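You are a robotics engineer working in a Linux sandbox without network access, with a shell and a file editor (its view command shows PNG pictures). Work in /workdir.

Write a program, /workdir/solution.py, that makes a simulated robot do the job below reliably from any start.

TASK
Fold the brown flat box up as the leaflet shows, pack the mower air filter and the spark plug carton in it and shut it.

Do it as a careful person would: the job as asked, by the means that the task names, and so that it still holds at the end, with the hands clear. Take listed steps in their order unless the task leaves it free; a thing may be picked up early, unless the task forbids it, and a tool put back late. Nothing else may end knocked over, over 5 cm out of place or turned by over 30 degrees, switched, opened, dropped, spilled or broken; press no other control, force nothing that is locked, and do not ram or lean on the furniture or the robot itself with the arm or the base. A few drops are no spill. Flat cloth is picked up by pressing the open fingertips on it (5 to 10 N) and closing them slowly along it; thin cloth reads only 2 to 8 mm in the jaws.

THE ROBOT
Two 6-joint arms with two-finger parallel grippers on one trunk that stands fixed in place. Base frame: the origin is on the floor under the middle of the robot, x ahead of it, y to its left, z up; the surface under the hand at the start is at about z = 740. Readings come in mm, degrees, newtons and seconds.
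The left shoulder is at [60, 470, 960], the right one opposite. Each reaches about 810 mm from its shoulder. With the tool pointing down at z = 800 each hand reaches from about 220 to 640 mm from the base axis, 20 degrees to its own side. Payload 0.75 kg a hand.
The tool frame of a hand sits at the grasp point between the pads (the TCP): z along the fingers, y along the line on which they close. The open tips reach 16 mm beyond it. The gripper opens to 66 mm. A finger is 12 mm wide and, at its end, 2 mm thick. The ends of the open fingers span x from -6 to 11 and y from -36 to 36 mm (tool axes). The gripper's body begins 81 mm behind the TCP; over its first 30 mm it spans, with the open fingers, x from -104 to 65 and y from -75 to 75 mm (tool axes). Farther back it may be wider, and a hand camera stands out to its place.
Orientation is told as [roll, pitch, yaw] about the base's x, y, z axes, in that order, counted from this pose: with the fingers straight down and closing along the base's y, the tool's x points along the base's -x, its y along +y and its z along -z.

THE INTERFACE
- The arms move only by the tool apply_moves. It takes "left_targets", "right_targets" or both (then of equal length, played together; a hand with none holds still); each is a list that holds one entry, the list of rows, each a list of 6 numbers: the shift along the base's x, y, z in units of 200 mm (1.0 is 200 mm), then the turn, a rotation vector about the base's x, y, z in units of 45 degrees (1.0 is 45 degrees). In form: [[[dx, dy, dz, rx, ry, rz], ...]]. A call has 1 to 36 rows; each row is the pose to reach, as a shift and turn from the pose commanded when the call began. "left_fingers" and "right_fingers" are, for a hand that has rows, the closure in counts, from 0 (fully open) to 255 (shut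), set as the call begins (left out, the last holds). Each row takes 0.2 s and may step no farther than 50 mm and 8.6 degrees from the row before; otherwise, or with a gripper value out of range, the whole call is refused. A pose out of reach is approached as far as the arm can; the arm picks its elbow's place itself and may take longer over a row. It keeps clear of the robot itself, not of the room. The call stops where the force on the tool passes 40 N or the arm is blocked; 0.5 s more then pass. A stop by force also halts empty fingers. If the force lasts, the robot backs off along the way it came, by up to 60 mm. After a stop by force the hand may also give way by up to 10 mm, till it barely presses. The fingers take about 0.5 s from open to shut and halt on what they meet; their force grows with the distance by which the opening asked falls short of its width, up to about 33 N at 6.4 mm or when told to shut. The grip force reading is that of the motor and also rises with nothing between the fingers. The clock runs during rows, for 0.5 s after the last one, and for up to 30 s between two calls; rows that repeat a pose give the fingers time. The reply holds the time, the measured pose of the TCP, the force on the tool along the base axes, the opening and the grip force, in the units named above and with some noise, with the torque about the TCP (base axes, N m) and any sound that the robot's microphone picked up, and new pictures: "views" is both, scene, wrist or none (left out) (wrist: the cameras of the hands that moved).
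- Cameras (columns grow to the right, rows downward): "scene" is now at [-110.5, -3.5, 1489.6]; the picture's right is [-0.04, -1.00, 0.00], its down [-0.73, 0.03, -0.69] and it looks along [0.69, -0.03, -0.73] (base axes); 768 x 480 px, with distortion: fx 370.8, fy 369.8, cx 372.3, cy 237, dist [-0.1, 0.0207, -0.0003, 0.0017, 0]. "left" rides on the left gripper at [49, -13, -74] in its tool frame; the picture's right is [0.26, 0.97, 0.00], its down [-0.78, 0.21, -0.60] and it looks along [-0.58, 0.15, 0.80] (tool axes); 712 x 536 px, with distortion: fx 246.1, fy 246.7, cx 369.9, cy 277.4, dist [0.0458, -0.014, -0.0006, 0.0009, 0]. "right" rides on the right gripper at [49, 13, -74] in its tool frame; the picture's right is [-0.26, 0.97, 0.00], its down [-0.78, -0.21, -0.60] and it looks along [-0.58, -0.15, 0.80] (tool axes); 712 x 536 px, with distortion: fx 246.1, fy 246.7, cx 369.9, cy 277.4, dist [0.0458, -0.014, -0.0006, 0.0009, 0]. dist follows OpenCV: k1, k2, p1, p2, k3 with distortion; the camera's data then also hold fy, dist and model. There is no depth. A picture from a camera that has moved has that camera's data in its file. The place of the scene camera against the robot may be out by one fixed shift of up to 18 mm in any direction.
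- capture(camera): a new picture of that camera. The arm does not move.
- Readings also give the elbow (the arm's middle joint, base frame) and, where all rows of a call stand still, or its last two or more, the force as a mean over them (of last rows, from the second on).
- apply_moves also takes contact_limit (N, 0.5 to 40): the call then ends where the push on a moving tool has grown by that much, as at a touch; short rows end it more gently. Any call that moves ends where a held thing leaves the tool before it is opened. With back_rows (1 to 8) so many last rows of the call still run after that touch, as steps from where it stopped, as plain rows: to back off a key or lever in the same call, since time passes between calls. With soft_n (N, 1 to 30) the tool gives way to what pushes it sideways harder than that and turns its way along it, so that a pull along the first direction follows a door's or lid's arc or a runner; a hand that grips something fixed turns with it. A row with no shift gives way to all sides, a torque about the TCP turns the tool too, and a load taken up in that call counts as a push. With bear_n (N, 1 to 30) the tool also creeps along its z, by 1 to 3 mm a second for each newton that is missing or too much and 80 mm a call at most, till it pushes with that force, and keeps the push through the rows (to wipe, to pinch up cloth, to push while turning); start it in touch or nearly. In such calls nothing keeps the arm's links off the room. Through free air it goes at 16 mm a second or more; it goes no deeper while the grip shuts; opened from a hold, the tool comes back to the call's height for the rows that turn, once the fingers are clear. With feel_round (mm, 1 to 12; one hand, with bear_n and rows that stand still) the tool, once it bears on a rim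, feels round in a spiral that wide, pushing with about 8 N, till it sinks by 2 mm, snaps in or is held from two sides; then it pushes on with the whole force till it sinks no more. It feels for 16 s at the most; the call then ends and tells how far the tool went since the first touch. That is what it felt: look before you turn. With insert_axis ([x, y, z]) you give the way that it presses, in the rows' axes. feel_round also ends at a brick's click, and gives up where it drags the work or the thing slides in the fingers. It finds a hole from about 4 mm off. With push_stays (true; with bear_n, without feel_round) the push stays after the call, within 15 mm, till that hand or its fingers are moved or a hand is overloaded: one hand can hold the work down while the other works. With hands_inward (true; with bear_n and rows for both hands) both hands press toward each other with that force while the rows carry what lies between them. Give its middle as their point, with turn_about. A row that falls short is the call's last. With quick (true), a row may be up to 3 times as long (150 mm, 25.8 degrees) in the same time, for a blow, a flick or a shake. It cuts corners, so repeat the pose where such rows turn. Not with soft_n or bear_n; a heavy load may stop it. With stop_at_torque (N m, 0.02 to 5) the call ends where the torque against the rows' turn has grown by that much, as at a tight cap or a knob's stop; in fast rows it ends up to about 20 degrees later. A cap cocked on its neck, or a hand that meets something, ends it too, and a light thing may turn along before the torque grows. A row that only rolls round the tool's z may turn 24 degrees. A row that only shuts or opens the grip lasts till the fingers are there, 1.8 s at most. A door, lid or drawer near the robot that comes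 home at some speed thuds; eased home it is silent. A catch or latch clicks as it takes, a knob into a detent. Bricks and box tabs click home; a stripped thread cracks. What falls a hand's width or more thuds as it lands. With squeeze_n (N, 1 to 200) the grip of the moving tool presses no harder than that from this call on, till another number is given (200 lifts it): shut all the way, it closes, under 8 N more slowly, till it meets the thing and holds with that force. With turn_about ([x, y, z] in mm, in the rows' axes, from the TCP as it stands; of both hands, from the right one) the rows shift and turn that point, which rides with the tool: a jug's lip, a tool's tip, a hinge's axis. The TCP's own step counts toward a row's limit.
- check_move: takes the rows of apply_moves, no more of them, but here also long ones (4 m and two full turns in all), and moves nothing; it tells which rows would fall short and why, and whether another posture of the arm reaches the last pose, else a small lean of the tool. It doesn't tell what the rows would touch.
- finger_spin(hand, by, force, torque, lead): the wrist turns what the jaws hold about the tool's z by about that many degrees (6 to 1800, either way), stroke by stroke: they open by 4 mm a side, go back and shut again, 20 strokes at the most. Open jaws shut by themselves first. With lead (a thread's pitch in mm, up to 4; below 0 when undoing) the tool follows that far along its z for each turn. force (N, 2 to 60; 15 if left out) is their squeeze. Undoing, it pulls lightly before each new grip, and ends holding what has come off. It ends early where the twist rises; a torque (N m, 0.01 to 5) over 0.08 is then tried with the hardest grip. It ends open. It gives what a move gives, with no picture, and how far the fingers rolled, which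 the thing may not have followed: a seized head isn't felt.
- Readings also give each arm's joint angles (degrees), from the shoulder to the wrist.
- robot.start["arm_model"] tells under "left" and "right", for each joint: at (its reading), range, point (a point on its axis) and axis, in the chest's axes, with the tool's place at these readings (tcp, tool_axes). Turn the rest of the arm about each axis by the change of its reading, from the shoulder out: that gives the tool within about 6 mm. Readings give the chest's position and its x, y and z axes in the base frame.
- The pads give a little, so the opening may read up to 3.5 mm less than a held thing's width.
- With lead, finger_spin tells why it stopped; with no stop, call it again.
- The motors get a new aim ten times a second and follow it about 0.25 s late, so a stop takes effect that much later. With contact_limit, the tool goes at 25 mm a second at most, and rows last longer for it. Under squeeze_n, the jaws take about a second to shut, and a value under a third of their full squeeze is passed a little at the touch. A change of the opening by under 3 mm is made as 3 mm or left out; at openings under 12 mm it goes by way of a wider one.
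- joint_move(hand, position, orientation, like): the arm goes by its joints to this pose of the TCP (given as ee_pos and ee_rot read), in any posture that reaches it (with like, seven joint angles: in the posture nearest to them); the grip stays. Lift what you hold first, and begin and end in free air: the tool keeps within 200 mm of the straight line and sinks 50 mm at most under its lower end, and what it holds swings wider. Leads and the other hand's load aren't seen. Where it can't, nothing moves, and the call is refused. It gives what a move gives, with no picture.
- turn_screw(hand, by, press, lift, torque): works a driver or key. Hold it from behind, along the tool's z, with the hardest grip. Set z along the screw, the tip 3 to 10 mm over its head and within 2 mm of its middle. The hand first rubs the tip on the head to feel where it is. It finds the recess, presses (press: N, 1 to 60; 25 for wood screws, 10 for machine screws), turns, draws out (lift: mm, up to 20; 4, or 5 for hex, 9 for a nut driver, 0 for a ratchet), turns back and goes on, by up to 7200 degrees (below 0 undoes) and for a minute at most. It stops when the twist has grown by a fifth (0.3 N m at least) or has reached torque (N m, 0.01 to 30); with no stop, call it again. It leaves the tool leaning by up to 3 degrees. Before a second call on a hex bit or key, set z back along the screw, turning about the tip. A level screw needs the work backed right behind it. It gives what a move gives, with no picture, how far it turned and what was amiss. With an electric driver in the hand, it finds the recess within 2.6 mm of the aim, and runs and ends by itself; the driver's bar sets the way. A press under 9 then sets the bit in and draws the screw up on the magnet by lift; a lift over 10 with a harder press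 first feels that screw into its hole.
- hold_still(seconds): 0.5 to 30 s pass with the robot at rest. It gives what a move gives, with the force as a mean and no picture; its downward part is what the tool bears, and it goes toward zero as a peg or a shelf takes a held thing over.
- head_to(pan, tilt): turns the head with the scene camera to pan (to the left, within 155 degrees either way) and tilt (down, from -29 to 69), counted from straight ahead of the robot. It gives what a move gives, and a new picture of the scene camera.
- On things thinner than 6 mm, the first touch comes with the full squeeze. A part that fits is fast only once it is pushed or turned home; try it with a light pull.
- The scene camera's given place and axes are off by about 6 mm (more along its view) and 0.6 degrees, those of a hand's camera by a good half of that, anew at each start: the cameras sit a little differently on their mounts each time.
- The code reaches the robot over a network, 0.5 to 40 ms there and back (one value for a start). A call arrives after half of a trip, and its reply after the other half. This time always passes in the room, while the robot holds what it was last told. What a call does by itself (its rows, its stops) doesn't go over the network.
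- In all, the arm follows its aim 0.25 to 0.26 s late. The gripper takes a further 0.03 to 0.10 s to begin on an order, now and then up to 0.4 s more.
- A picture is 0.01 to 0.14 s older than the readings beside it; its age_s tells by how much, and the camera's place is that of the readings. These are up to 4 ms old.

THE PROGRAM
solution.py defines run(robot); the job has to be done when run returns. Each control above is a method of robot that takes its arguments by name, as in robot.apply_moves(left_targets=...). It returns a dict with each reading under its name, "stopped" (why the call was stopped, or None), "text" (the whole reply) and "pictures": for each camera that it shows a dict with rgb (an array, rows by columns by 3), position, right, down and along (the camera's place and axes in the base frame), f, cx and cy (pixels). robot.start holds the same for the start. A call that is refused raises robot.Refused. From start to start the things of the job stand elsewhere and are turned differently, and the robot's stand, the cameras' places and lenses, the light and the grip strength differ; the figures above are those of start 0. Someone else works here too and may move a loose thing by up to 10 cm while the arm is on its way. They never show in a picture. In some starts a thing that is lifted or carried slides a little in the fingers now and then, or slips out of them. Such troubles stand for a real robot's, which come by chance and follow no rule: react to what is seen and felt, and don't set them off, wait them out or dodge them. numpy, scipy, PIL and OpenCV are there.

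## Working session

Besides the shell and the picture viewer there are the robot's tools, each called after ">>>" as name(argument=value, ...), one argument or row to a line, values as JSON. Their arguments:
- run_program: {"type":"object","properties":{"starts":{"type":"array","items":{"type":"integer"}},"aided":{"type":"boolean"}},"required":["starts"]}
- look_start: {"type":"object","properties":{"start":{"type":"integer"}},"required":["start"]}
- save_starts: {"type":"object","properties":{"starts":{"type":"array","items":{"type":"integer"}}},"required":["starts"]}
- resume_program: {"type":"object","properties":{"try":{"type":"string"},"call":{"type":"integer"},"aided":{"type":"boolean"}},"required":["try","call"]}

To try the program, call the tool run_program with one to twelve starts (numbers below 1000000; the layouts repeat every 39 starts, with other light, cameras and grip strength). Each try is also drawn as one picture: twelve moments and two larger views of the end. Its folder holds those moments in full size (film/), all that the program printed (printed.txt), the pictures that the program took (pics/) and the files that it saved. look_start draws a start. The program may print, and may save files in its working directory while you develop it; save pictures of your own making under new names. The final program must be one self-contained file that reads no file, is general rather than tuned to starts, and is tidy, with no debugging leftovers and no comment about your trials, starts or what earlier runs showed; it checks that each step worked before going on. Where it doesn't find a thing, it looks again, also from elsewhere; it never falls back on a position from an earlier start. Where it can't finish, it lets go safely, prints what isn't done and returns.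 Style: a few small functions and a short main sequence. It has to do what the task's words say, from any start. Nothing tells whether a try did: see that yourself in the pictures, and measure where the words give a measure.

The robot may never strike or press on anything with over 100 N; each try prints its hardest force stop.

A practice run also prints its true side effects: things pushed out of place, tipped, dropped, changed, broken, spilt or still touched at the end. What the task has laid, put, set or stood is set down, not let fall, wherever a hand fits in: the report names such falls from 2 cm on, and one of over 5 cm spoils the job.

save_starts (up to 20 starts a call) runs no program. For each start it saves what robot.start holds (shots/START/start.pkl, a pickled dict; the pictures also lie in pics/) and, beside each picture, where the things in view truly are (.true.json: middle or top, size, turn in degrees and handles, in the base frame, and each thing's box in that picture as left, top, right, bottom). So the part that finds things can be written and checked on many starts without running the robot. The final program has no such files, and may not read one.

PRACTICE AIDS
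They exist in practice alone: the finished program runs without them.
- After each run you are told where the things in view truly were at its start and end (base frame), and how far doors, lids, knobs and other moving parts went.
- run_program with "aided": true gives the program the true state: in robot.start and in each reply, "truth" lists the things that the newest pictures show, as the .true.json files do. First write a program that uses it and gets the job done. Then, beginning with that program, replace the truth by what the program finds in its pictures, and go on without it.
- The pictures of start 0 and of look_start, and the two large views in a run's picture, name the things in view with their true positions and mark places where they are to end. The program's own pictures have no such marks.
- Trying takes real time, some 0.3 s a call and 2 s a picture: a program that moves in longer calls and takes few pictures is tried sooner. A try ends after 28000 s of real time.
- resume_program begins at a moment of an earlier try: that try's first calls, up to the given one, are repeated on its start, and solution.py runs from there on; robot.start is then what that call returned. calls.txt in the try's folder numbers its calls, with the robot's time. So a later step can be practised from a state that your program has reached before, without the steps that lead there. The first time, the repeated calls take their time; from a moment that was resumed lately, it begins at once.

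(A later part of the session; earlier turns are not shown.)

```bash
cd /workdir; cat dev/base.py dev/vis.py
```

```text
import numpy as np
import cv2
from scipy.optimize import least_squares
from scipy.spatial.transform import Rotation

TABLE = 740.0
CARD = 3.0


# ---------------------------------------------------------------- geometry

def turn(axis, degrees):
    """Rotation matrix about an axis."""
    return from_rotvec(unit(axis) * degrees)


def pose(rotation=np.eye(3), position=(0, 0, 0)):
    frame = np.eye(4)
    frame[:3, :3], frame[:3, 3] = rotation, position
    return frame


def about(point, axis, degrees):
    """The motion that turns about an axis through a point."""
    rotation = turn(axis, degrees)
    return pose(rotation, point - rotation @ point)


def apply(frame, points):
    return np.asarray(points, float) @ frame[:3, :3].T + frame[:3, 3]


def unit(vector):
    vector = np.asarray(vector, float)
    return vector / np.linalg.norm(vector, axis=-1, keepdims=True)


def rotvec(rotation):
    return Rotation.from_matrix(rotation).as_rotvec(degrees=True)


def from_rotvec(degrees):
    return cv2.Rodrigues(np.radians(np.asarray(degrees, float)))[0]


def between(a, b, share):
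    """The pose that lies this share of the way from a to b."""
    rotation = from_rotvec(rotvec(b[:3, :3] @ a[:3, :3].T) * share) @ a[:3, :3]
    return pose(rotation, a[:3, 3] + (b[:3, 3] - a[:3, 3]) * share)


def gap(a, b):
    """Distance and angle between two poses."""
    return np.linalg.norm(a[:3, 3] - b[:3, 3]), np.linalg.norm(rotvec(b[:3, :3] @ a[:3, :3].T))


def shifted(frame, shift):
    return pose(position=shift) @ frame


inv = np.linalg.inv
X, Y, Z = np.eye(3)
TOOL_DOWN = np.diag([-1.0, 1.0, -1.0])


# ---------------------------------------------------------------- the arms' kinematics

UPPER_ARM, UPPER_BEND, FOREARM, HAND = 305.9, 11.3, 300.0, 199.7
JOINT_LOW = np.array([-175.0, -104, 2, -175, -105, -175])
JOINT_HIGH = np.array([175.0, 70, 178, 175, 126, 175])
SIDE = {'left': 1, 'right': -1}


def shoulder(hand):
    return np.array([60.0, 470.0 * SIDE[hand], 960.0])


def chain(hand, q):
    """Tool pose, and a point and the axis of each joint, at the joint angles q."""
    s = SIDE[hand]
    r1 = turn(Z, -s * q[0])
    elbow = shoulder(hand) + r1 @ turn(Y, q[1] + UPPER_BEND) @ Z * UPPER_ARM
    r3 = r1 @ turn(Y, q[1] + q[2] - 90)
    wrist = elbow + r3 @ X * FOREARM
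    r5 = r3 @ turn(X, -s * q[3]) @ turn(Y, q[4])
    r6 = r5 @ turn(X, -s * q[5])
    tool = pose(r6 @ turn(Y, 90), wrist + r6 @ X * HAND)
    points = np.array([shoulder(hand), shoulder(hand), elbow, wrist, wrist, wrist])
    axes = np.array([-s * Z, r1 @ Y, r1 @ Y, -s * r3 @ X, r5 @ Y, -s * r6 @ X])
    return tool, points, axes


def forward(hand, q):
    return chain(hand, q)[0]


def inverse(hand, tool, like=None):
    """Joint angles (elbow up) that reach a tool pose, nearest to `like`; None if it is too far."""
    s = SIDE[hand]
    arm = tool[:3, 3] - tool[:3, 2] * HAND - shoulder(hand)
    reach = np.linalg.norm(arm)
    if reach > UPPER_ARM + FOREARM - 0.01:
        return None
    q1 = -s * np.degrees(np.arctan2(arm[1], arm[0]))
    inner = np.degrees(np.arccos((UPPER_ARM ** 2 + FOREARM ** 2 - reach ** 2) / (2 * UPPER_ARM * FOREARM)))
    lift = np.degrees(np.arcsin(FOREARM * np.sin(np.radians(inner)) / reach))
    q2 = np.degrees(np.arccos(arm[2] / reach)) - lift - UPPER_BEND
    q3 = 180 - inner + UPPER_BEND
    rest = (turn(Z, -s * q1) @ turn(Y, q2 + q3 - 90)).T @ tool[:3, :3] @ turn(Y, -90)
    q5 = np.degrees(np.arccos(np.clip(rest[0, 0], -1, 1)))
    q4 = -s * np.degrees(np.arctan2(rest[1, 0], -rest[2, 0]))
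    q6 = -s * np.degrees(np.arctan2(rest[0, 1], rest[0, 2]))
    options = [np.array([q1, q2, q3, q4, q5, q6]),
               np.array([q1, q2, q3, q4 - 180 * np.sign(q4), -q5, q6 - 180 * np.sign(q6)])]
    if like is None:
        return options[0]
    for q in options:
        q[[3, 5]] += 360 * np.round((like[[3, 5]] - q[[3, 5]]) / 360)
    return min(options, key=lambda q: np.abs(q - like).sum())


def read_pose(reply, hand):
    rotation = Rotation.from_euler('xyz', reply[hand + '_ee_rot'], degrees=True).as_matrix()
    return pose(rotation @ TOOL_DOWN, reply[hand + '_ee_pos'])


def read_joints(reply, hand):
    return np.delete(np.array(reply[hand + '_joint angles'], float), 2)


# ---------------------------------------------------------------- the box

def mirrored(half):
    return half + [(-x, y) for x, y in reversed(half)]


def box_panels():
    """name: (parent, point on the crease, crease axis, outline) in the flat box's frame: the origin is under
    the middle of the bottom, y points to the lid, and a positive angle folds a panel up."""
    panels = {
        'bottom': (None, (0, 0), X, mirrored([(91.5, -81.5), (91.5, 81.5)])),
        'front': ('bottom', (0, -81.5), -X, mirrored([(93.2, -130.5), (93.2, -87), (91.5, -81.5)])),
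        'rim': ('front', (0, -130.5), -X, mirrored([(89, -137.3), (89, -130.5)])),
        'inner': ('rim', (0, -137.3), -X, mirrored([(33, -184.7), (34.7, -187.7), (66.3, -187.7), (68, -184.7),
                                                    (85.7, -184.7), (88.7, -137.3)])),
        'back': ('bottom', (0, 81.5), X, mirrored([(91.5, 81.5), (91.5, 130.5)])),
        'lid': ('back', (0, 130.5), X, mirrored([(88.3, 130.5), (88.3, 283.5)])),
        'flap': ('lid', (0, 283.5), X, mirrored([(82.7, 283.5), (71, 324.3)])),
    }
    for s, tag in ((1, '+'), (-1, '-')):
        def sided(outline):
            return [(s * x, y) for x, y in outline][::s]
        panels['side' + tag] = ('bottom', (s * 91.5, 0), -s * Y,
                                sided([(91.5, -78.3), (140.7, -78.3), (140.7, 78.3), (91.5, 78.3)]))
        panels['front ear' + tag] = ('side' + tag, (0, -78.3), -X,
                                     sided([(95, -138.3), (128.7, -138.3), (138.7, -118.3), (138.7, -78.3), (95, -78.3)]))
        panels['back ear' + tag] = ('side' + tag, (0, 78.3), X,
                                    sided([(95, 78.3), (138.7, 78.3), (138.7, 114.3), (128.7, 134.3), (95, 134.3)]))
        panels['wing' + tag] = ('lid', (s * 87, 0), -s * Y,
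                                sided([(88.3, 136.7), (98, 140), (106, 146), (113, 154), (121, 167), (128.3, 181),
                                       (128.3, 261), (88.3, 276)]))
    return {name: (parent, np.array([*point, CARD / 2]), axis, np.array(outline, float))
            for name, (parent, point, axis, outline) in panels.items()}


PANELS = box_panels()


def panel_frames(folds):
    """For each panel the motion from its flat place to its folded one."""
    frames = {None: np.eye(4)}
    for name, (parent, point, axis, _) in PANELS.items():
        frames[name] = frames[parent] @ about(point, axis, folds.get(name, 0.0))
    return frames


# ---------------------------------------------------------------- seeing

class View:
    """An undistorted picture, with the camera's pose as it was read."""

    def __init__(self, picture):
        self.matrix = np.array([[picture['f'], 0, picture['cx']],
                                [0, picture.get('fy', picture['f']), picture['cy']], [0, 0, 1]])
        rgb, dist = np.ascontiguousarray(picture['rgb']), np.array(picture.get('dist', np.zeros(5)), float)
        self.rgb = cv2.GaussianBlur(cv2.undistort(rgb, self.matrix, dist).astype(np.float32), (0, 0), 0.7)
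        axes = np.array([picture['right'], picture['down'], picture['along']], float).T
        self.pose = pose(Rotation.from_matrix(axes).as_matrix(), picture['position'])

    def pixels(self, points):
        """Pixels of points that are given in the camera's frame."""
        image = points @ self.matrix.T
        return image[..., :2] / np.maximum(image[..., 2:], 1.0)

    def colours(self, pixels):
        pixels = pixels.astype(np.float32)
        return cv2.remap(self.rgb, pixels[..., 0], pixels[..., 1], cv2.INTER_LINEAR)

    def on_level(self, pixels, height, camera=None):
        """Where the rays through these pixels meet a level plane."""
        camera = self.pose if camera is None else camera
        pixels = np.asarray(pixels, float)
        rays = np.concatenate([pixels, np.ones_like(pixels[..., :1])], -1) @ inv(self.matrix).T @ camera[:3, :3].T
        return camera[:3, 3] + rays * ((height - camera[2, 3]) / np.minimum(rays[..., 2:], -1e-3))


def warmth(rgb):
    """Above zero on brown card, below zero on the blue table."""
    return (rgb[..., 0] - rgb[..., 2]) / (rgb.sum(-1) + 30)


def inside(outline, points):
    """Which points lie inside a polygon."""
    a, b = outline, np.roll(outline, -1, 0)
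    x, y = points[:, :1], points[:, 1:2]
    crossing = (a[:, 1] > y) != (b[:, 1] > y)
    cut = a[:, 0] + (y - a[:, 1]) * (b[:, 0] - a[:, 0]) / (b[:, 1] - a[:, 1] + 1e-12)
    return (crossing & (x < cut)).sum(1) % 2 == 1


def first_hits(frames, eye, points):
    """For the rays from the eye through the points: the first panel met (-1: none) and how far past the point."""
    nearest, panel = np.full(len(points), np.inf), np.full(len(points), -1)
    lengths = np.linalg.norm(points - eye, axis=1)
    for index, (name, (_, _, _, outline)) in enumerate(PANELS.items()):
        back = inv(frames[name])
        origin = apply(back, eye)
        rays = apply(back, points) - origin
        for level in (0.0, CARD):
            share = (level - origin[2]) / (rays[:, 2] + 1e-12)
            past = (share - 1) * lengths
            hit = (share > 0) & (past < nearest) & inside(outline, origin[:2] + rays[:, :2] * share[:, None])
            nearest[hit], panel[hit] = past[hit], index
    return panel, nearest


def edge_samples(spacing=5.0):
    """Points along all panels' edges in the flat box: panel index, point, outward normal."""
    owners, points, normals = [], [], []
    for index, (_, _, _, outline) in enumerate(PANELS.values()):
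        for a, b in zip(outline, np.roll(outline, -1, 0)):
            count = int(np.linalg.norm(b - a) / spacing)
            along = unit(b - a)
            for share in (np.arange(count) + 0.5) / max(count, 1):
                owners.append(index)
                points.append([*(a + (b - a) * share), CARD / 2])
                normals.append([along[1], -along[0], 0])
    return np.array(owners), np.array(points), np.array(normals)


EDGE_OWNER, EDGE_POINT, EDGE_NORMAL = edge_samples()
NAMES = list(PANELS)


def visible_edges(view, camera, folds):
    """The edge points that a camera (pose in the box's frame) sees: their panel, their place on the flat box,
    their outward direction in the picture, and the panel that lies behind them (-1: none)."""
    frames = panel_frames(folds)
    stack = np.array([frames[name] for name in NAMES])[EDGE_OWNER]
    points = np.einsum('nij,nj->ni', stack[:, :3, :3], EDGE_POINT) + stack[:, :3, 3]
    outward, face = np.einsum('nij,nj->ni', stack[:, :3, :3], EDGE_NORMAL), stack[:, :3, 2]
    eye, back = camera[:3, 3], inv(camera)
    along = np.cross(face, outward)
    across = unit(np.cross(along, points - eye))
    across *= np.sign((across * outward).sum(1, keepdims=True))
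    lift = np.sign((across * face).sum(1, keepdims=True)) * CARD / 2
    points = points + face * lift
    seen = apply(back, points)
    pixels = view.pixels(seen)
    step = view.pixels(apply(back, points + along)) - pixels
    normals = unit(step[:, ::-1] * [1, -1] + 1e-9)
    normals *= np.sign(((view.pixels(apply(back, points + across)) - pixels) * normals).sum(1, keepdims=True))
    margin = across * np.maximum(2.0, 2.5 * seen[:, 2:] / view.matrix[0, 0])
    front, front_past = first_hits(frames, eye, points - margin)
    behind, behind_past = first_hits(frames, eye, points + margin)
    height, width = view.rgb.shape[:2]
    good = ((seen[:, 2] > 25) & (pixels > 3).all(1) & (pixels < [width - 4, height - 4]).all(1)
            & (front == EDGE_OWNER) & (behind != EDGE_OWNER) & (behind_past > -2))
    return EDGE_OWNER[good], (EDGE_POINT + Z * lift)[good], normals[good], behind[good], behind_past[good]


def place_edges(owners, flat, folds):
    frames = panel_frames(folds)
    stack = np.array([frames[name] for name in NAMES])[owners]
    return np.einsum('nij,nj->ni', stack[:, :3, :3], flat) + stack[:, :3, 3]


def find_outline(view, pixels, normals, reach):
    """How far along each normal the card ends and the blue table begins (nan where that is not seen)."""
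    offsets = np.arange(-reach - 5, reach + 6.0)
    rgb = view.colours(pixels[:, None] + normals[:, None] * offsets[:, None])
    warm, light = warmth(rgb), rgb.sum(-1)
    signal = rgb[..., 0] - rgb[..., 2]
    slope = signal[:, 4:-6] - signal[:, 6:-4]
    likely = ((warm[:, 2:-8] > 0.04) & (warm[:, 8:-2] < -0.02) & (light[:, 2:-8] > 110) & (light[:, 10:] > 110))
    score = np.where(likely, slope / (1 + (offsets[5:-5] / reach) ** 2), 0)
    return np.where(score.max(1) > 4, peak(slope, score.argmax(1)) - reach, np.nan)


def peak(slope, best):
    """Sub-pixel place of each row's maximum near the column `best`."""
    rows, best = np.arange(len(best)), np.clip(best, 1, slope.shape[1] - 2)
    low, top, high = slope[rows, best - 1], slope[rows, best], slope[rows, best + 1]
    return best + np.clip(0.5 * (high - low) / np.maximum(2 * top - low - high, 1e-3), -1, 1)


def finger_outline():
    """Points on the open fingertips' outline in the tool's frame, with the outline's direction and outer side."""
    points = []
    for s in (1, -1):
        points += [([x, s * 33, 16], X, Z) for x in np.linspace(0.8, 6.8, 6)]
        for d in np.linspace(4, 28, 9):
            points.append(([-1.2 - 0.18 * d, s * 33, 16 - d], [-0.18, 0, -1], -X))
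            points.append(([8.85 + 0.2 * d, s * (34 + 0.42 * d), 16 - d], [0.2, s * 0.42, -1], X + s * Y))
    return np.array(points, float).transpose(1, 0, 2)


def mount_shift(view, mount):
    """How far a hand camera sits from its nominal mount, from where it sees the open fingertips; None if unclear."""
    points, along, outward = finger_outline()

    def pixels(shift, extra=0):
        return view.pixels(apply(inv(mount), points + extra - shift))

    shift = np.zeros(3)
    for reach in (22, 14, 8, 4, 4):
        start = pixels(shift)
        normals = unit((pixels(shift, along) - start)[:, ::-1] * [1, -1])
        normals *= np.sign(((pixels(shift, outward) - start) * normals).sum(1, keepdims=True))
        light = view.colours(start[:, None] + normals[:, None] * np.arange(-reach - 1, reach + 2.0)[:, None]).sum(-1)
        slope = light[:, 2:] - light[:, :-2]
        best = (slope / (light[:, 1:-1] + 100)).argmax(1)
        target = start + normals * (peak(slope, best) - reach)[:, None]
        fit = least_squares(lambda x: np.r_[((pixels(x) - target) * normals).sum(1), x / 6], shift, loss='soft_l1')
        shift = fit.x
    return shift if np.median(np.abs(fit.fun)) < 1.3 else None


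def table_map(view, camera, cell=4.0):
    """The picture as a plan of the table, and the base x, y of each of its cells."""
    grid = np.stack(np.meshgrid(np.arange(60, 800, cell), np.arange(-520, 700, cell), indexing='ij'), -1)
    points = np.concatenate([grid, np.full_like(grid[..., :1], TABLE + CARD)], -1)
    return view.colours(view.pixels(apply(inv(camera), points))), grid


def find_flat_box(view, cell=4.0, half=85):
    """Rough x, y and turn of the flat box in a picture, or None."""
    rgb, grid = table_map(view, view.pose, cell)
    warm, lit = warmth(rgb), rgb.sum(-1) > 150
    evidence = (lit & (warm > 0.06)).astype(np.float32) - (lit & (warm < -0.03))
    evidence = np.pad(evidence, half)
    best = (-np.inf,)
    for yaw in range(-180, 180, 3):
        shape = np.zeros((2 * half + 1,) * 2, np.uint8)
        for _, _, _, outline in PANELS.values():
            corners = outline @ turn(Z, yaw)[:2, :2].T / cell + half
            cv2.fillPoly(shape, [np.round(corners[:, ::-1]).astype(np.int32)], 1)
        stencil = 2.0 * shape - cv2.dilate(shape, np.ones((7, 7), np.uint8))
        score = cv2.matchTemplate(evidence, stencil.astype(np.float32), cv2.TM_CCORR) / shape.sum()
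        if score.max() > best[0]:
            best = (score.max(), *grid[np.unravel_index(score.argmax(), score.shape)], yaw)
    return np.array(best[1:]) if best[0] > 0.45 else None


class Belief:
    """A Kalman filter over what is only roughly known: the joints' zero errors, the cameras' mounts,
    the box's place on the table and the angles of its creases."""

    SPREAD = {'left joints': [1.2] * 3 + [3.0] * 3, 'left mount': [3.0] * 3 + [0.25] * 3,
              'right joints': [1.2] * 3 + [3.0] * 3, 'right mount': [3.0] * 3 + [0.25] * 3,
              'scene mount': [12.0] * 3 + [0.6] * 3, 'jitter': [0.6] * 3 + [0.15] * 3, 'box': [20.0, 20.0, 4.0],
              **{name: [1e-3] for name in NAMES[1:]}}

    def __init__(self):
        ends = np.cumsum([len(spread) for spread in self.SPREAD.values()])
        self.at = {key: np.arange(end - len(spread), end) for (key, spread), end in zip(self.SPREAD.items(), ends)}
        self.x = np.zeros(ends[-1])
        self.cov = np.diag(np.concatenate(list(self.SPREAD.values())) ** 2)

    def __getitem__(self, key):
        values = self.x[self.at[key]]
        return values[0] if len(values) == 1 else values

    def expect(self, key, value, spread):
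        """Replaces what is known about a quantity."""
        at = self.at[key]
        self.x[at] = value
        self.cov[at, :] = self.cov[:, at] = 0
        self.cov[at, at] = np.square(spread)

    def loosen(self, key, spread):
        self.cov[self.at[key], self.at[key]] += np.square(spread)

    def doubt(self, key):
        return np.sqrt(self.cov[self.at[key], self.at[key]])

    def box(self, x=None):
        px, py, yaw = (self.x if x is None else x)[self.at['box']]
        return pose(turn(Z, yaw), [px, py, TABLE])

    def folds(self, x=None):
        return {name: (self.x if x is None else x)[self.at[name][0]] for name in NAMES[1:]}

    def camera(self, name, view, reply, x=None):
        """The true pose of the camera that took a picture."""
        x = self.x if x is None else x
        error = x[self.at[name + ' mount']] + x[self.at['jitter']] * (name != 'scene')
        error = pose(from_rotvec(error[3:]), error[:3])
        if name == 'scene':
            return view.pose @ error
        tool = read_pose(reply, name)
        joints = inverse(name, tool, read_joints(reply, name))
        return forward(name, joints + x[self.at[name + ' joints']]) @ error @ inv(tool) @ view.pose

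    def update(self, name, reply, reaches=(12, 8, 5, 3, 3)):
        """Fits the box's edges to a picture. Returns how many edge points agree with it."""
        view = View(reply['pictures'][name])
        self.expect('jitter', 0.0, self.SPREAD['jitter'])
        prior, x = inv(self.cov), self.x.copy()
        keys = [key for key in self.at if key.split()[0] not in {'left', 'right', 'scene'} - {name}]
        free = [i for key in keys for i in self.at[key] if self.cov[i, i] > 1e-4]

        def in_box(x):
            return inv(self.box(x)) @ self.camera(name, view, reply, x)

        def predicted(x):
            return view.pixels(apply(inv(in_box(x)), place_edges(owners, flat, self.folds(x))))

        for reach in reaches:
            owners, flat, normals, behind, _ = visible_edges(view, in_box(x), self.folds(x))
            if len(owners) < 10:
                return 0
            pixels = predicted(x)
            offset = np.where(behind < 0, find_outline(view, pixels, normals, reach), np.nan)
            found = ~np.isnan(offset)
            owners, flat, normals, pixels, offset = owners[found], flat[found], normals[found], pixels[found], offset[found]
            if len(owners) < 10:
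                return 0
            slopes = np.zeros((len(owners), len(x)))
            for i in free:
                slopes[:, i] = ((predicted(x + np.eye(len(x))[i] * 0.01) - pixels) * normals).sum(1) / 0.01
            step = np.zeros(len(x))
            for scale in reach / np.array([1.0, 2, 3, 4, 5]):
                error = offset - slopes @ step
                weight = 1 / (1 + (error / scale) ** 2) ** 2 / (scale + 1) ** 2
                information = prior + slopes.T @ (slopes * weight[:, None])
                step = np.linalg.solve(information, slopes.T @ (weight * offset) + prior @ (self.x - x))
            x = x + step
        self.x, self.cov = x, inv(information)
        self.last = (view, in_box(x), int((np.abs(error) < 1).sum()), len(found), float(np.sqrt(np.mean(np.minimum(error ** 2, 4)))))
        return int((np.abs(error) < 1).sum())
```

```bash
cd /workdir; cat dev/mot.py dev/cal.py dev/h1.py dev/fold.py dev/lib2.py dev/b.sh dev/l.sh
```

```text
# ---------------------------------------------------------------- moving

class Trouble(Exception):
    """A step did not work and cannot be mended."""


def gravity(hand, joints):
    """Roughly the torque (N m) that the arm's weight puts on each joint."""
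    tool, points, axes = chain(hand, joints)
    masses = ((0.8, (points[0] + points[2]) / 2, 1), (0.9, (points[2] + points[3]) / 2, 2), (0.9, apply(tool, [-10, 0, -110]), 5))
    return np.array([sum(mass * np.cross(centre - points[j], -Z) @ axes[j] / 102 for mass, centre, last in masses if j <= last)
                     for j in range(6)])


def jacobian(hand, joints):
    """The tool's shift (base axes) and turn (its own axes) for one degree of each joint."""
    tool, points, axes = chain(hand, joints)
    return np.vstack([np.radians(np.cross(axes, tool[:3, 3] - points)).T, (axes @ tool[:3, :3]).T])


class Arm:
    """One arm. Its joints come to rest off their command, by a bias, a sag under the arm's weight and a play from
    friction. A Kalman filter learns these, and the error of `aim`, the commanded pose; the rows make up for them."""

    def __init__(self, hand, belief, reply):
        self.hand, self.belief = hand, belief
        self.read(reply)
        self.lag = np.array([[-0.1, 0, 0, 0, -0.1, 0], [0, 0.2, 0.06, 0.6, 0.3, 0], [0.15, 1.0, 0.45, 0.2, 0.2, 0.2]])
        self.cov = np.diag(np.r_[[0.1, 0.3, 0.3, 0.1, 0.1, 0.1], [0, 0.05, 0.08, 0.2, 0.2, 0],
                                 [0.05, 0.2, 0.15, 0.07, 0.07, 0.07], np.zeros(6)] ** 2)
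        self.restart()

    def restart(self):
        """At the start and after a stop, the command is known only from where the arm stands."""
        self.wanted, self.way, self.travel = self.joints, np.zeros(6), np.zeros(6)
        self.aim = forward(self.hand, self.joints - (self.lag * self.causes(self.joints)).sum(0))
        self.cov[18:, :] = self.cov[:, 18:] = 0
        self.cov[18:, 18:] = np.diag([4.0, 4, 5, 0.7, 0.7, 0.3]) ** 2

    def causes(self, joints):
        return np.array([np.ones(6), gravity(self.hand, joints), -self.way])

    def tool(self):
        """Where the tool truly is."""
        return forward(self.hand, self.joints + self.belief[self.hand + ' joints'])

    def goal(self):
        """Where the tool was last asked to be."""
        return forward(self.hand, self.wanted + self.belief[self.hand + ' joints'])

    def solve(self, path, joints=None):
        """The joint readings along a path of true tool poses; None if the arm cannot follow it."""
        zero = self.belief[self.hand + ' joints']
        joints, result = self.wanted if joints is None else joints, []
        for tool in path:
            following = inverse(self.hand, tool, joints + zero)
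            if following is None:
                return None
            following = following - zero
            if ((following < JOINT_LOW + [3, 3, 16, 3, 3, 3]).any() or (following > JOINT_HIGH - 3).any()
                    or np.abs(following - joints).max() > 30):
                return None
            joints = following
            result.append(joints)
        return result

    def rows(self, course):
        """The rows for a course of joint readings."""
        start, rows = self.aim, []
        for joints in course:
            step = joints - self.wanted
            self.travel = np.where(step * self.travel >= 0, self.travel + step, step)
            self.way = np.clip(self.way + step / 0.12, -1, 1)
            self.cov[range(6), range(6)] += np.array([1, 6, 6, 2, 3, 2]) ** 2 * 1e-4 * min(np.abs(step[:5]).max(), 3)
            self.wanted = joints
            aim = forward(self.hand, joints - (self.lag * self.causes(joints)).sum(0))
            distance, angle = gap(self.aim, aim)
            self.aim = between(self.aim, aim, 1 / max(1, distance / 49, angle / 8.4))
            rows.append([*(self.aim[:3, 3] - start[:3, 3]) / 200, *rotvec(self.aim[:3, :3] @ start[:3, :3].T) / 45])
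        return rows

    def read(self, reply):
        self.joints = inverse(self.hand, read_pose(reply, self.hand), read_joints(reply, self.hand))
        if self.joints is None:
            self.joints = read_joints(reply, self.hand)
        self.opening = reply[self.hand + '_grip_width']

    def learn(self):
        """After a move through free air: learns from the joints that moved how far they trail."""
        moved = (np.abs(self.way) == 1) & (np.abs(self.travel) > 0.2)
        sent, causes = inverse(self.hand, self.aim, self.joints), self.causes(self.joints)
        if sent is None or not moved.any():
            return
        slopes = np.hstack([*map(np.diag, causes), np.linalg.pinv(jacobian(self.hand, sent))])[moved]
        surprise = (self.joints - sent - (self.lag * causes).sum(0))[moved]
        gain = self.cov @ slopes.T @ inv(slopes @ self.cov @ slopes.T + np.eye(moved.sum()) * 0.07 ** 2)
        change = gain @ surprise
        self.cov -= gain @ slopes @ self.cov
        self.lag += change[:18].reshape(3, 6)
        self.lag[2] = np.clip(self.lag[2], 0.05, 2.0)
        self.aim = shifted(self.aim @ pose(from_rotvec(change[21:])), change[18:21])


def sample(start, waypoints, speed):
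    """Poses, one for each row, along straight lines through the waypoints at `speed` mm a row, easing in at the end."""
    corners = [start, *waypoints]
    lengths = [max(d / speed, a / min(5.5, speed * 0.5), 1e-6) for d, a in map(gap, corners, corners[1:])]
    marks = np.r_[0, np.cumsum(lengths)]
    easing = [d for d in (1.5 / speed, 5 / speed, 12 / speed, 24 / speed) if d < min(1.6, marks[-1] * 0.8) and speed > 3]
    steady = marks[-1] - max(easing, default=0)
    times = np.r_[np.linspace(0, steady, int(np.ceil(steady)) + 1)[1:], marks[-1] - np.array([0, *easing][-2::-1])]
    legs = np.clip(np.searchsorted(marks, times) - 1, 0, len(lengths) - 1)
    return [between(corners[i], corners[i + 1], (t - marks[i]) / lengths[i]) for i, t in zip(legs, times)]


class Rig:
    """The robot with what is known about it and about the box."""

    def __init__(self, robot):
        self.robot, self.reply, self.belief = robot, robot.start, Belief()
        self.arms = {hand: Arm(hand, self.belief, robot.start) for hand in SIDE}

    def play(self, courses, fingers=None, free=True, **options):
        """Plays courses of joint readings, for one hand or both together."""
        count = max(map(len, courses.values()))
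        courses = {hand: [course[min(i, len(course) - 1)] for i in range(count + 1)] for hand, course in courses.items()}
        for first in range(0, count + 1, 36):
            call = {hand + '_targets': [self.arms[hand].rows(course[first:first + 36])] for hand, course in courses.items()}
            call.update({hand + '_fingers': int(round(255 * (1 - width / 66))) for hand, width in (fingers or {}).items()})
            self.reply = self.robot.apply_moves(**call, **options)
            for arm in self.arms.values():
                arm.read(self.reply)
            if self.reply['stopped'] or 'out of reach' in self.reply['text']:
                for hand in courses:
                    self.arms[hand].restart()
                note('stopped', self.reply['stopped'] or self.reply['text'])
                return False
        for hand in courses if free else ():
            self.arms[hand].learn()
        return True

    def move(self, hand, *waypoints, speed=28.0, fingers=None, free=True, settle=None, **options):
        """Moves the tool through true poses; with `settle`, goes on until it is that near to the last one."""
        arm = self.arms[hand]
        course = arm.solve(sample(arm.goal(), waypoints, speed))
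        if course is None:
            raise Trouble(f'the {hand} arm cannot follow its path')
        done = self.play({hand: course}, None if fingers is None else {hand: fingers}, free, **options)
        for _ in range(4 if done and settle else 0):
            if gap(arm.tool(), arm.goal())[0] < settle:
                break
            arm.wanted = arm.joints
            self.play({hand: [course[-1]]})
        note(hand, 'goal', apply(inv(self.belief.box()), apply(arm.goal(), [0,0,16])), 'err', (arm.tool()-arm.goal())[:3,3]@self.belief.box()[:3,:3], 'F', np.array(self.reply[hand+'_contact_force']), 'w', arm.opening, 'dq', arm.joints-arm.wanted, 'way', ''.join('+' if w==1 else '-' if w==-1 else '.' for w in arm.way), 't', self.reply['clock'])
        return done

    def look(self, camera, reaches=(12, 8, 5, 3, 3)):
        """Takes a picture and fits the box to it. Returns how many edge points agree."""
        reply = {**self.reply, **self.robot.capture(camera=camera)}
        before = self.belief.x.copy(), self.belief.cov.copy()
        agreed = self.belief.update(camera, reply, reaches)
        keep_look(self, camera, reply, before, agreed)
        return agreed


# ---------------------------------------------------------------- getting to know the arms

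def tool_frame(pointing, jaw, position=(0, 0, 0)):
    """The tool's pose with the fingers along `pointing` and its y as near to `jaw` as can be."""
    z = unit(pointing)
    y = unit(jaw - z * (z @ jaw))
    return pose(np.array([np.cross(y, z), y, z]).T, position)


def park(hand):
    return pose(TOOL_DOWN, [340, 400 * SIDE[hand], 1000])


def survey_poses(rig, hand):
    """Tool poses of varied lean and roll from which the hand's camera sees the flat box."""
    arm, middle = rig.arms[hand], apply(rig.belief.box(), [0, 20 + 50 * SIDE[hand], 0])
    heading = unit((middle - shoulder(hand)) * [1, 1, 0])
    across = np.cross(Z, heading)
    poses = []
    for lean, swing, roll in ((10, 0, 20), (45, 25, -50), (20, -25, 70), (35, 0, 0), (5, 15, -20)):
        pointing = turn(heading, swing * SIDE[hand]) @ turn(across, -lean) @ -Z
        frame = tool_frame(pointing, turn(Z, roll * SIDE[hand]) @ across)
        sight = frame[:3, :3] @ unit([-0.25, 0, 1])
        place = middle - sight * 130 / -sight[2]
        place[0] = np.clip(place[0], 290 + 120 * pointing[0], 440)
        for _ in range(40):
            joints = inverse(hand, shifted(frame, place))
            if joints is not None and joints[2] > 40:
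                break
            place = place + unit((shoulder(hand) - place) * [0.3, 1, 0]) * 10
        poses.append(shifted(frame, place))
    return poses


def survey(rig):
    """Finds the flat box and learns the arms' and cameras' errors from it."""
    belief = rig.belief
    for hand in SIDE:
        view = View(rig.robot.start['pictures'][hand])
        shift = mount_shift(view, inv(read_pose(rig.robot.start, hand)) @ view.pose)
        belief.expect(hand + ' mount', [*shift, 0, 0, 0], [0.7, 0.7, 1.0, 0.25, 0.25, 0.25])
    rig.play({hand: arm.solve(sample(arm.goal(), [park(hand)], 28)) for hand, arm in rig.arms.items()})
    reply = rig.robot.head_to(pan=3, tilt=54)
    belief.expect('box', find_flat_box(View(reply['pictures']['scene'])), [20, 20, 4])
    belief.update('scene', reply)
    for hand in SIDE:
        for count, tool in enumerate(survey_poses(rig, hand)):
            try:
                rig.move(hand, tool)
            except Trouble:
                note('skip')
                continue
            rig.look(hand, (40, 25, 12, 6, 3, 3) if count < 3 else (12, 6, 3, 3))
        note(hand, belief[hand + ' joints'], belief.doubt(hand + ' joints'), belief[hand + ' mount'], *rig.arms[hand].lag)
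        rig.move(hand, park(hand))

def tip(width=0.0, finger=0):
    return np.array([3.8, finger * width / 2, 16.0])
def placed(frame, local, point):
    return pose(frame[:3, :3], np.asarray(point, float) - frame[:3, :3] @ local)
def sind(a): return np.sin(np.radians(a))
def cosd(a): return np.cos(np.radians(a))
def raw(rig,hand,motions,fingers=None,**opts):
    """motions: base-frame rigid motions of the tool relative to the start of the call"""
    arm=rig.arms[hand];T=arm.tool();R=read_pose(rig.reply,hand)
    rows=[]
    for M in motions:
        N=R@inv(T)@M@T
        rows.append([*(N[:3,3]-R[:3,3])/200,*rotvec(N[:3,:3]@R[:3,:3].T)/45])
    call={hand+'_targets':[rows]}
    if fingers is not None: call[hand+'_fingers']=int(round(255*(1-fingers/66)))
    rig.reply=rig.robot.apply_moves(**call,**opts)
    for a in rig.arms.values(): a.read(rig.reply)
    arm.restart()
    B=rig.belief.box();T=inv(B)@arm.tool()
    note('raw',hand,rig.reply['stopped'],'tips',*apply(T,[tip(arm.opening,s) for s in(-1,1)]),'z',T[:3,2]*57.3,'w',arm.opening,rig.reply[hand+'_grasp_force'],'F',np.array(rig.reply[hand+'_contact_force'])@B[:3,:3],'t',rig.reply['clock'])
I4=np.eye(4)
def relook(rig,hand,loosen={},box=(8,8,2)):
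    rig.belief.loosen('box',box)
    for k,(v,s) in loosen.items(): rig.belief.expect(k,v,s)
    return rig.look(hand,(30,18,10,5,3,3))
def cheat(rig,o=None):
    """set crease angles from truth (dev)"""
    o=o or peek(rig,'scene')
    for t in o['truth']:
        if t['name'][15:] in TN: rig.belief.expect(TN[t['name'][15:]],t['now'],1.0 if abs(t['now'])>2 else 1e-3)
    return o
def tq(rig,hand): return np.round(np.array(rig.reply[hand+'_torque'])@rig.belief.box()[:3,:3]*100)
def probe(rig,hand,poses):
    arm=rig.arms[hand];R=arm.aim
    rows=[[*(N[:3,3]-R[:3,3])/200,*rotvec(N[:3,:3]@R[:3,:3].T)/45] for N in poses]
    return rig.robot.check_move(**{hand+'_targets':[rows]})['text']


# ---------------------------------------------------------------- folding

def crease_frame(name, along=0.0):
    """A frame on a flat panel's crease, in the box's frame: x points out over the panel, z up."""
    _, point, axis, _ = PANELS[name]
    outward = np.cross(Z, axis)
    return pose(np.array([outward, np.cross(Z, outward), Z]).T, point + np.abs(axis) * along)


def panel_width(name):
    return apply(inv(crease_frame(name)), np.c_[PANELS[name][3], np.zeros(len(PANELS[name][3]))])[:, 0].max()


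def press(rig, hand, *waypoints, force, speed=8.0, **options):
    """Bears down on what is under the fingertips, while the tool goes through the waypoints."""
    arm = rig.arms[hand]
    arm.wanted = arm.joints
    course = arm.solve(sample(arm.goal(), waypoints, speed)) if waypoints else [arm.joints] * 7
    if course is None:
        raise Trouble(f'the {hand} arm cannot follow its path')
    width = options.pop('fingers', None)
    done = rig.play({hand: course}, None if width is None else {hand: width}, False, bear_n=force, **{'push_stays': True, **options})
    T=inv(rig.C)@arm.tool()
    note('press',hand,done,'tips',*apply(T,[tip(arm.opening,s) for s in(-1,1)]),'z',T[:3,2]*57.3,'w',arm.opening,rig.reply[hand+'_grasp_force'],'F',np.array(rig.reply[hand+'_contact_force'])@rig.C[:3,:3],'t',rig.reply['clock'])
    return done


def pinch(rig, hand, name, along, flip, inset, leans, last=0, hold=0, **kw):
    arm, angle, width = rig.arms[hand], rig.belief[name], panel_width(name)
    C = rig.C = rig.belief.box() @ crease_frame(name, along)
    span = inset + width * cosd(angle)
    F = tool_frame([-sind(2.2), 0, -cosd(2.2)], flip * X)
    rig.move(hand, C @ placed(F, tip(66, -flip), [-inset, 0, 6]), settle=1.0, fingers=66)
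    press(rig, hand, force=22, **kw)
    shift = -C[:3, 0] * (66 - span) / 2
    press(rig, hand, shifted(arm.tool(), shift), force=22, fingers=0, squeeze_n=12, speed=2, **kw)
    for step in leans:
        T, p = arm.tool(), apply(arm.tool(), tip(arm.opening, -flip))
        press(rig, hand, *[about(p, -C[:3, 1], a) @ T for a in np.linspace(0, step, 4)[1:]], force=22, speed=5, **kw)
    if hold:
        rig.robot.hold_still(seconds=hold)
    peek(rig, hand, 'top')
    press(rig, hand, force=2, fingers=66, push_stays=False, **kw)
    arm.restart()
    rig.move(hand, shifted(arm.tool(), Z * 25 - arm.tool()[:3, 2] * 25), C @ placed(F, tip(66, -flip), [-inset, 0, 75]))

import pickle,os
np.set_printoptions(precision=1,suppress=True,linewidth=220)
LOG=[]
TXT=open('log.txt','w')
def note(*a):
    print(*a,file=TXT); TXT.flush()
TN={'right side':'side+','left side':'side-','front wall':'front','wall top':'rim','inner wall':'inner','back wall':'back','lid':'lid','lid flap':'flap',
 'right front ear':'front ear+','left front ear':'front ear-','right back ear':'back ear+','left back ear':'back ear-','right lid wing':'wing+','left lid wing':'wing-'}
def tru(o):
    f={TN[t['name'][15:]]:t['now'] for t in o.get('truth',[]) if t['name'][15:] in TN}
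    b=[t for t in o.get('truth',[]) if t['name']=='brown flat box']
    return (f"{b[0]['centre']} {b[0]['yaw']:.0f} t{b[0]['tilt']} " if b else '')+' '.join(f'{k}={f[k]:.0f}' for k in NAMES if k in f and abs(f[k])>0.7)
def keep_look(rig,camera,reply,before,agreed):
    b=rig.belief
    LOG.append(dict(camera=camera,reply=reply,before=before,after=(b.x.copy(),b.cov.copy())))
    note('LOOK',len(LOG)-1,camera,agreed,b.last[3:] if agreed else '',b['box'],' '.join(f'{k}={v:.0f}' for k,v in b.folds().items() if abs(v)>0.7),'| TRUE',tru(reply))
def peek(rig,camera='scene',tag=''):
    o={**rig.reply,**rig.robot.capture(camera=camera)};b=rig.belief
    LOG.append(dict(camera=camera,reply=o,before=(b.x.copy(),b.cov.copy()),after=(b.x.copy(),b.cov.copy())))
    note('PEEK',len(LOG)-1,tag,o['clock'],tru(o))
    return o
def dump():
    pickle.dump(LOG,open('log.pkl','wb'))
def save_state(rig,name,**extra):
    d=dict(x=rig.belief.x,cov=rig.belief.cov,arms={h:{k:v for k,v in a.__dict__.items() if k!='belief'} for h,a in rig.arms.items()},extra=extra,rig={k:v for k,v in rig.__dict__.items() if k not in('robot','reply','belief','arms')})
    pickle.dump(d,open(f'state_{name}.pkl','wb'));note('STATE',name,'calls',rig.robot.n,'clock',rig.reply['clock'])
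def load_state(rig,path):
    d=pickle.load(open(path,'rb'))
    rig.belief.x,rig.belief.cov=d['x'],d['cov']
    for h,a in rig.arms.items(): a.__dict__.update(d['arms'][h])
    rig.__dict__.update(d['rig'])
    return d['extra']
class Counted:
    def __init__(s,r): s.r=r;s.n=0;s.start=r.start;s.Refused=r.Refused
    def __getattr__(s,k):
        f=getattr(s.r,k)
        def g(*a,**kw):
            s.n+=1;return f(*a,**kw)
        return g
def run(robot):
    import traceback
    rig=Rig(Counted(robot))
    try: main(rig)
    except Exception: note(traceback.format_exc())
    dump()
#!/bin/bash
cd /workdir/dev; cat base.py vis.py mot.py cal.py $(for f in "$@"; do echo $f.py; done) lib2.py > ../solution.py; python3 -c "compile(open('/workdir/solution.py').read(),'s','exec')"
cd /workdir; cut -c1-${2:-230} $(ls -d runs/*|tail -1)/log.txt | tail -n ${1:-60}
```

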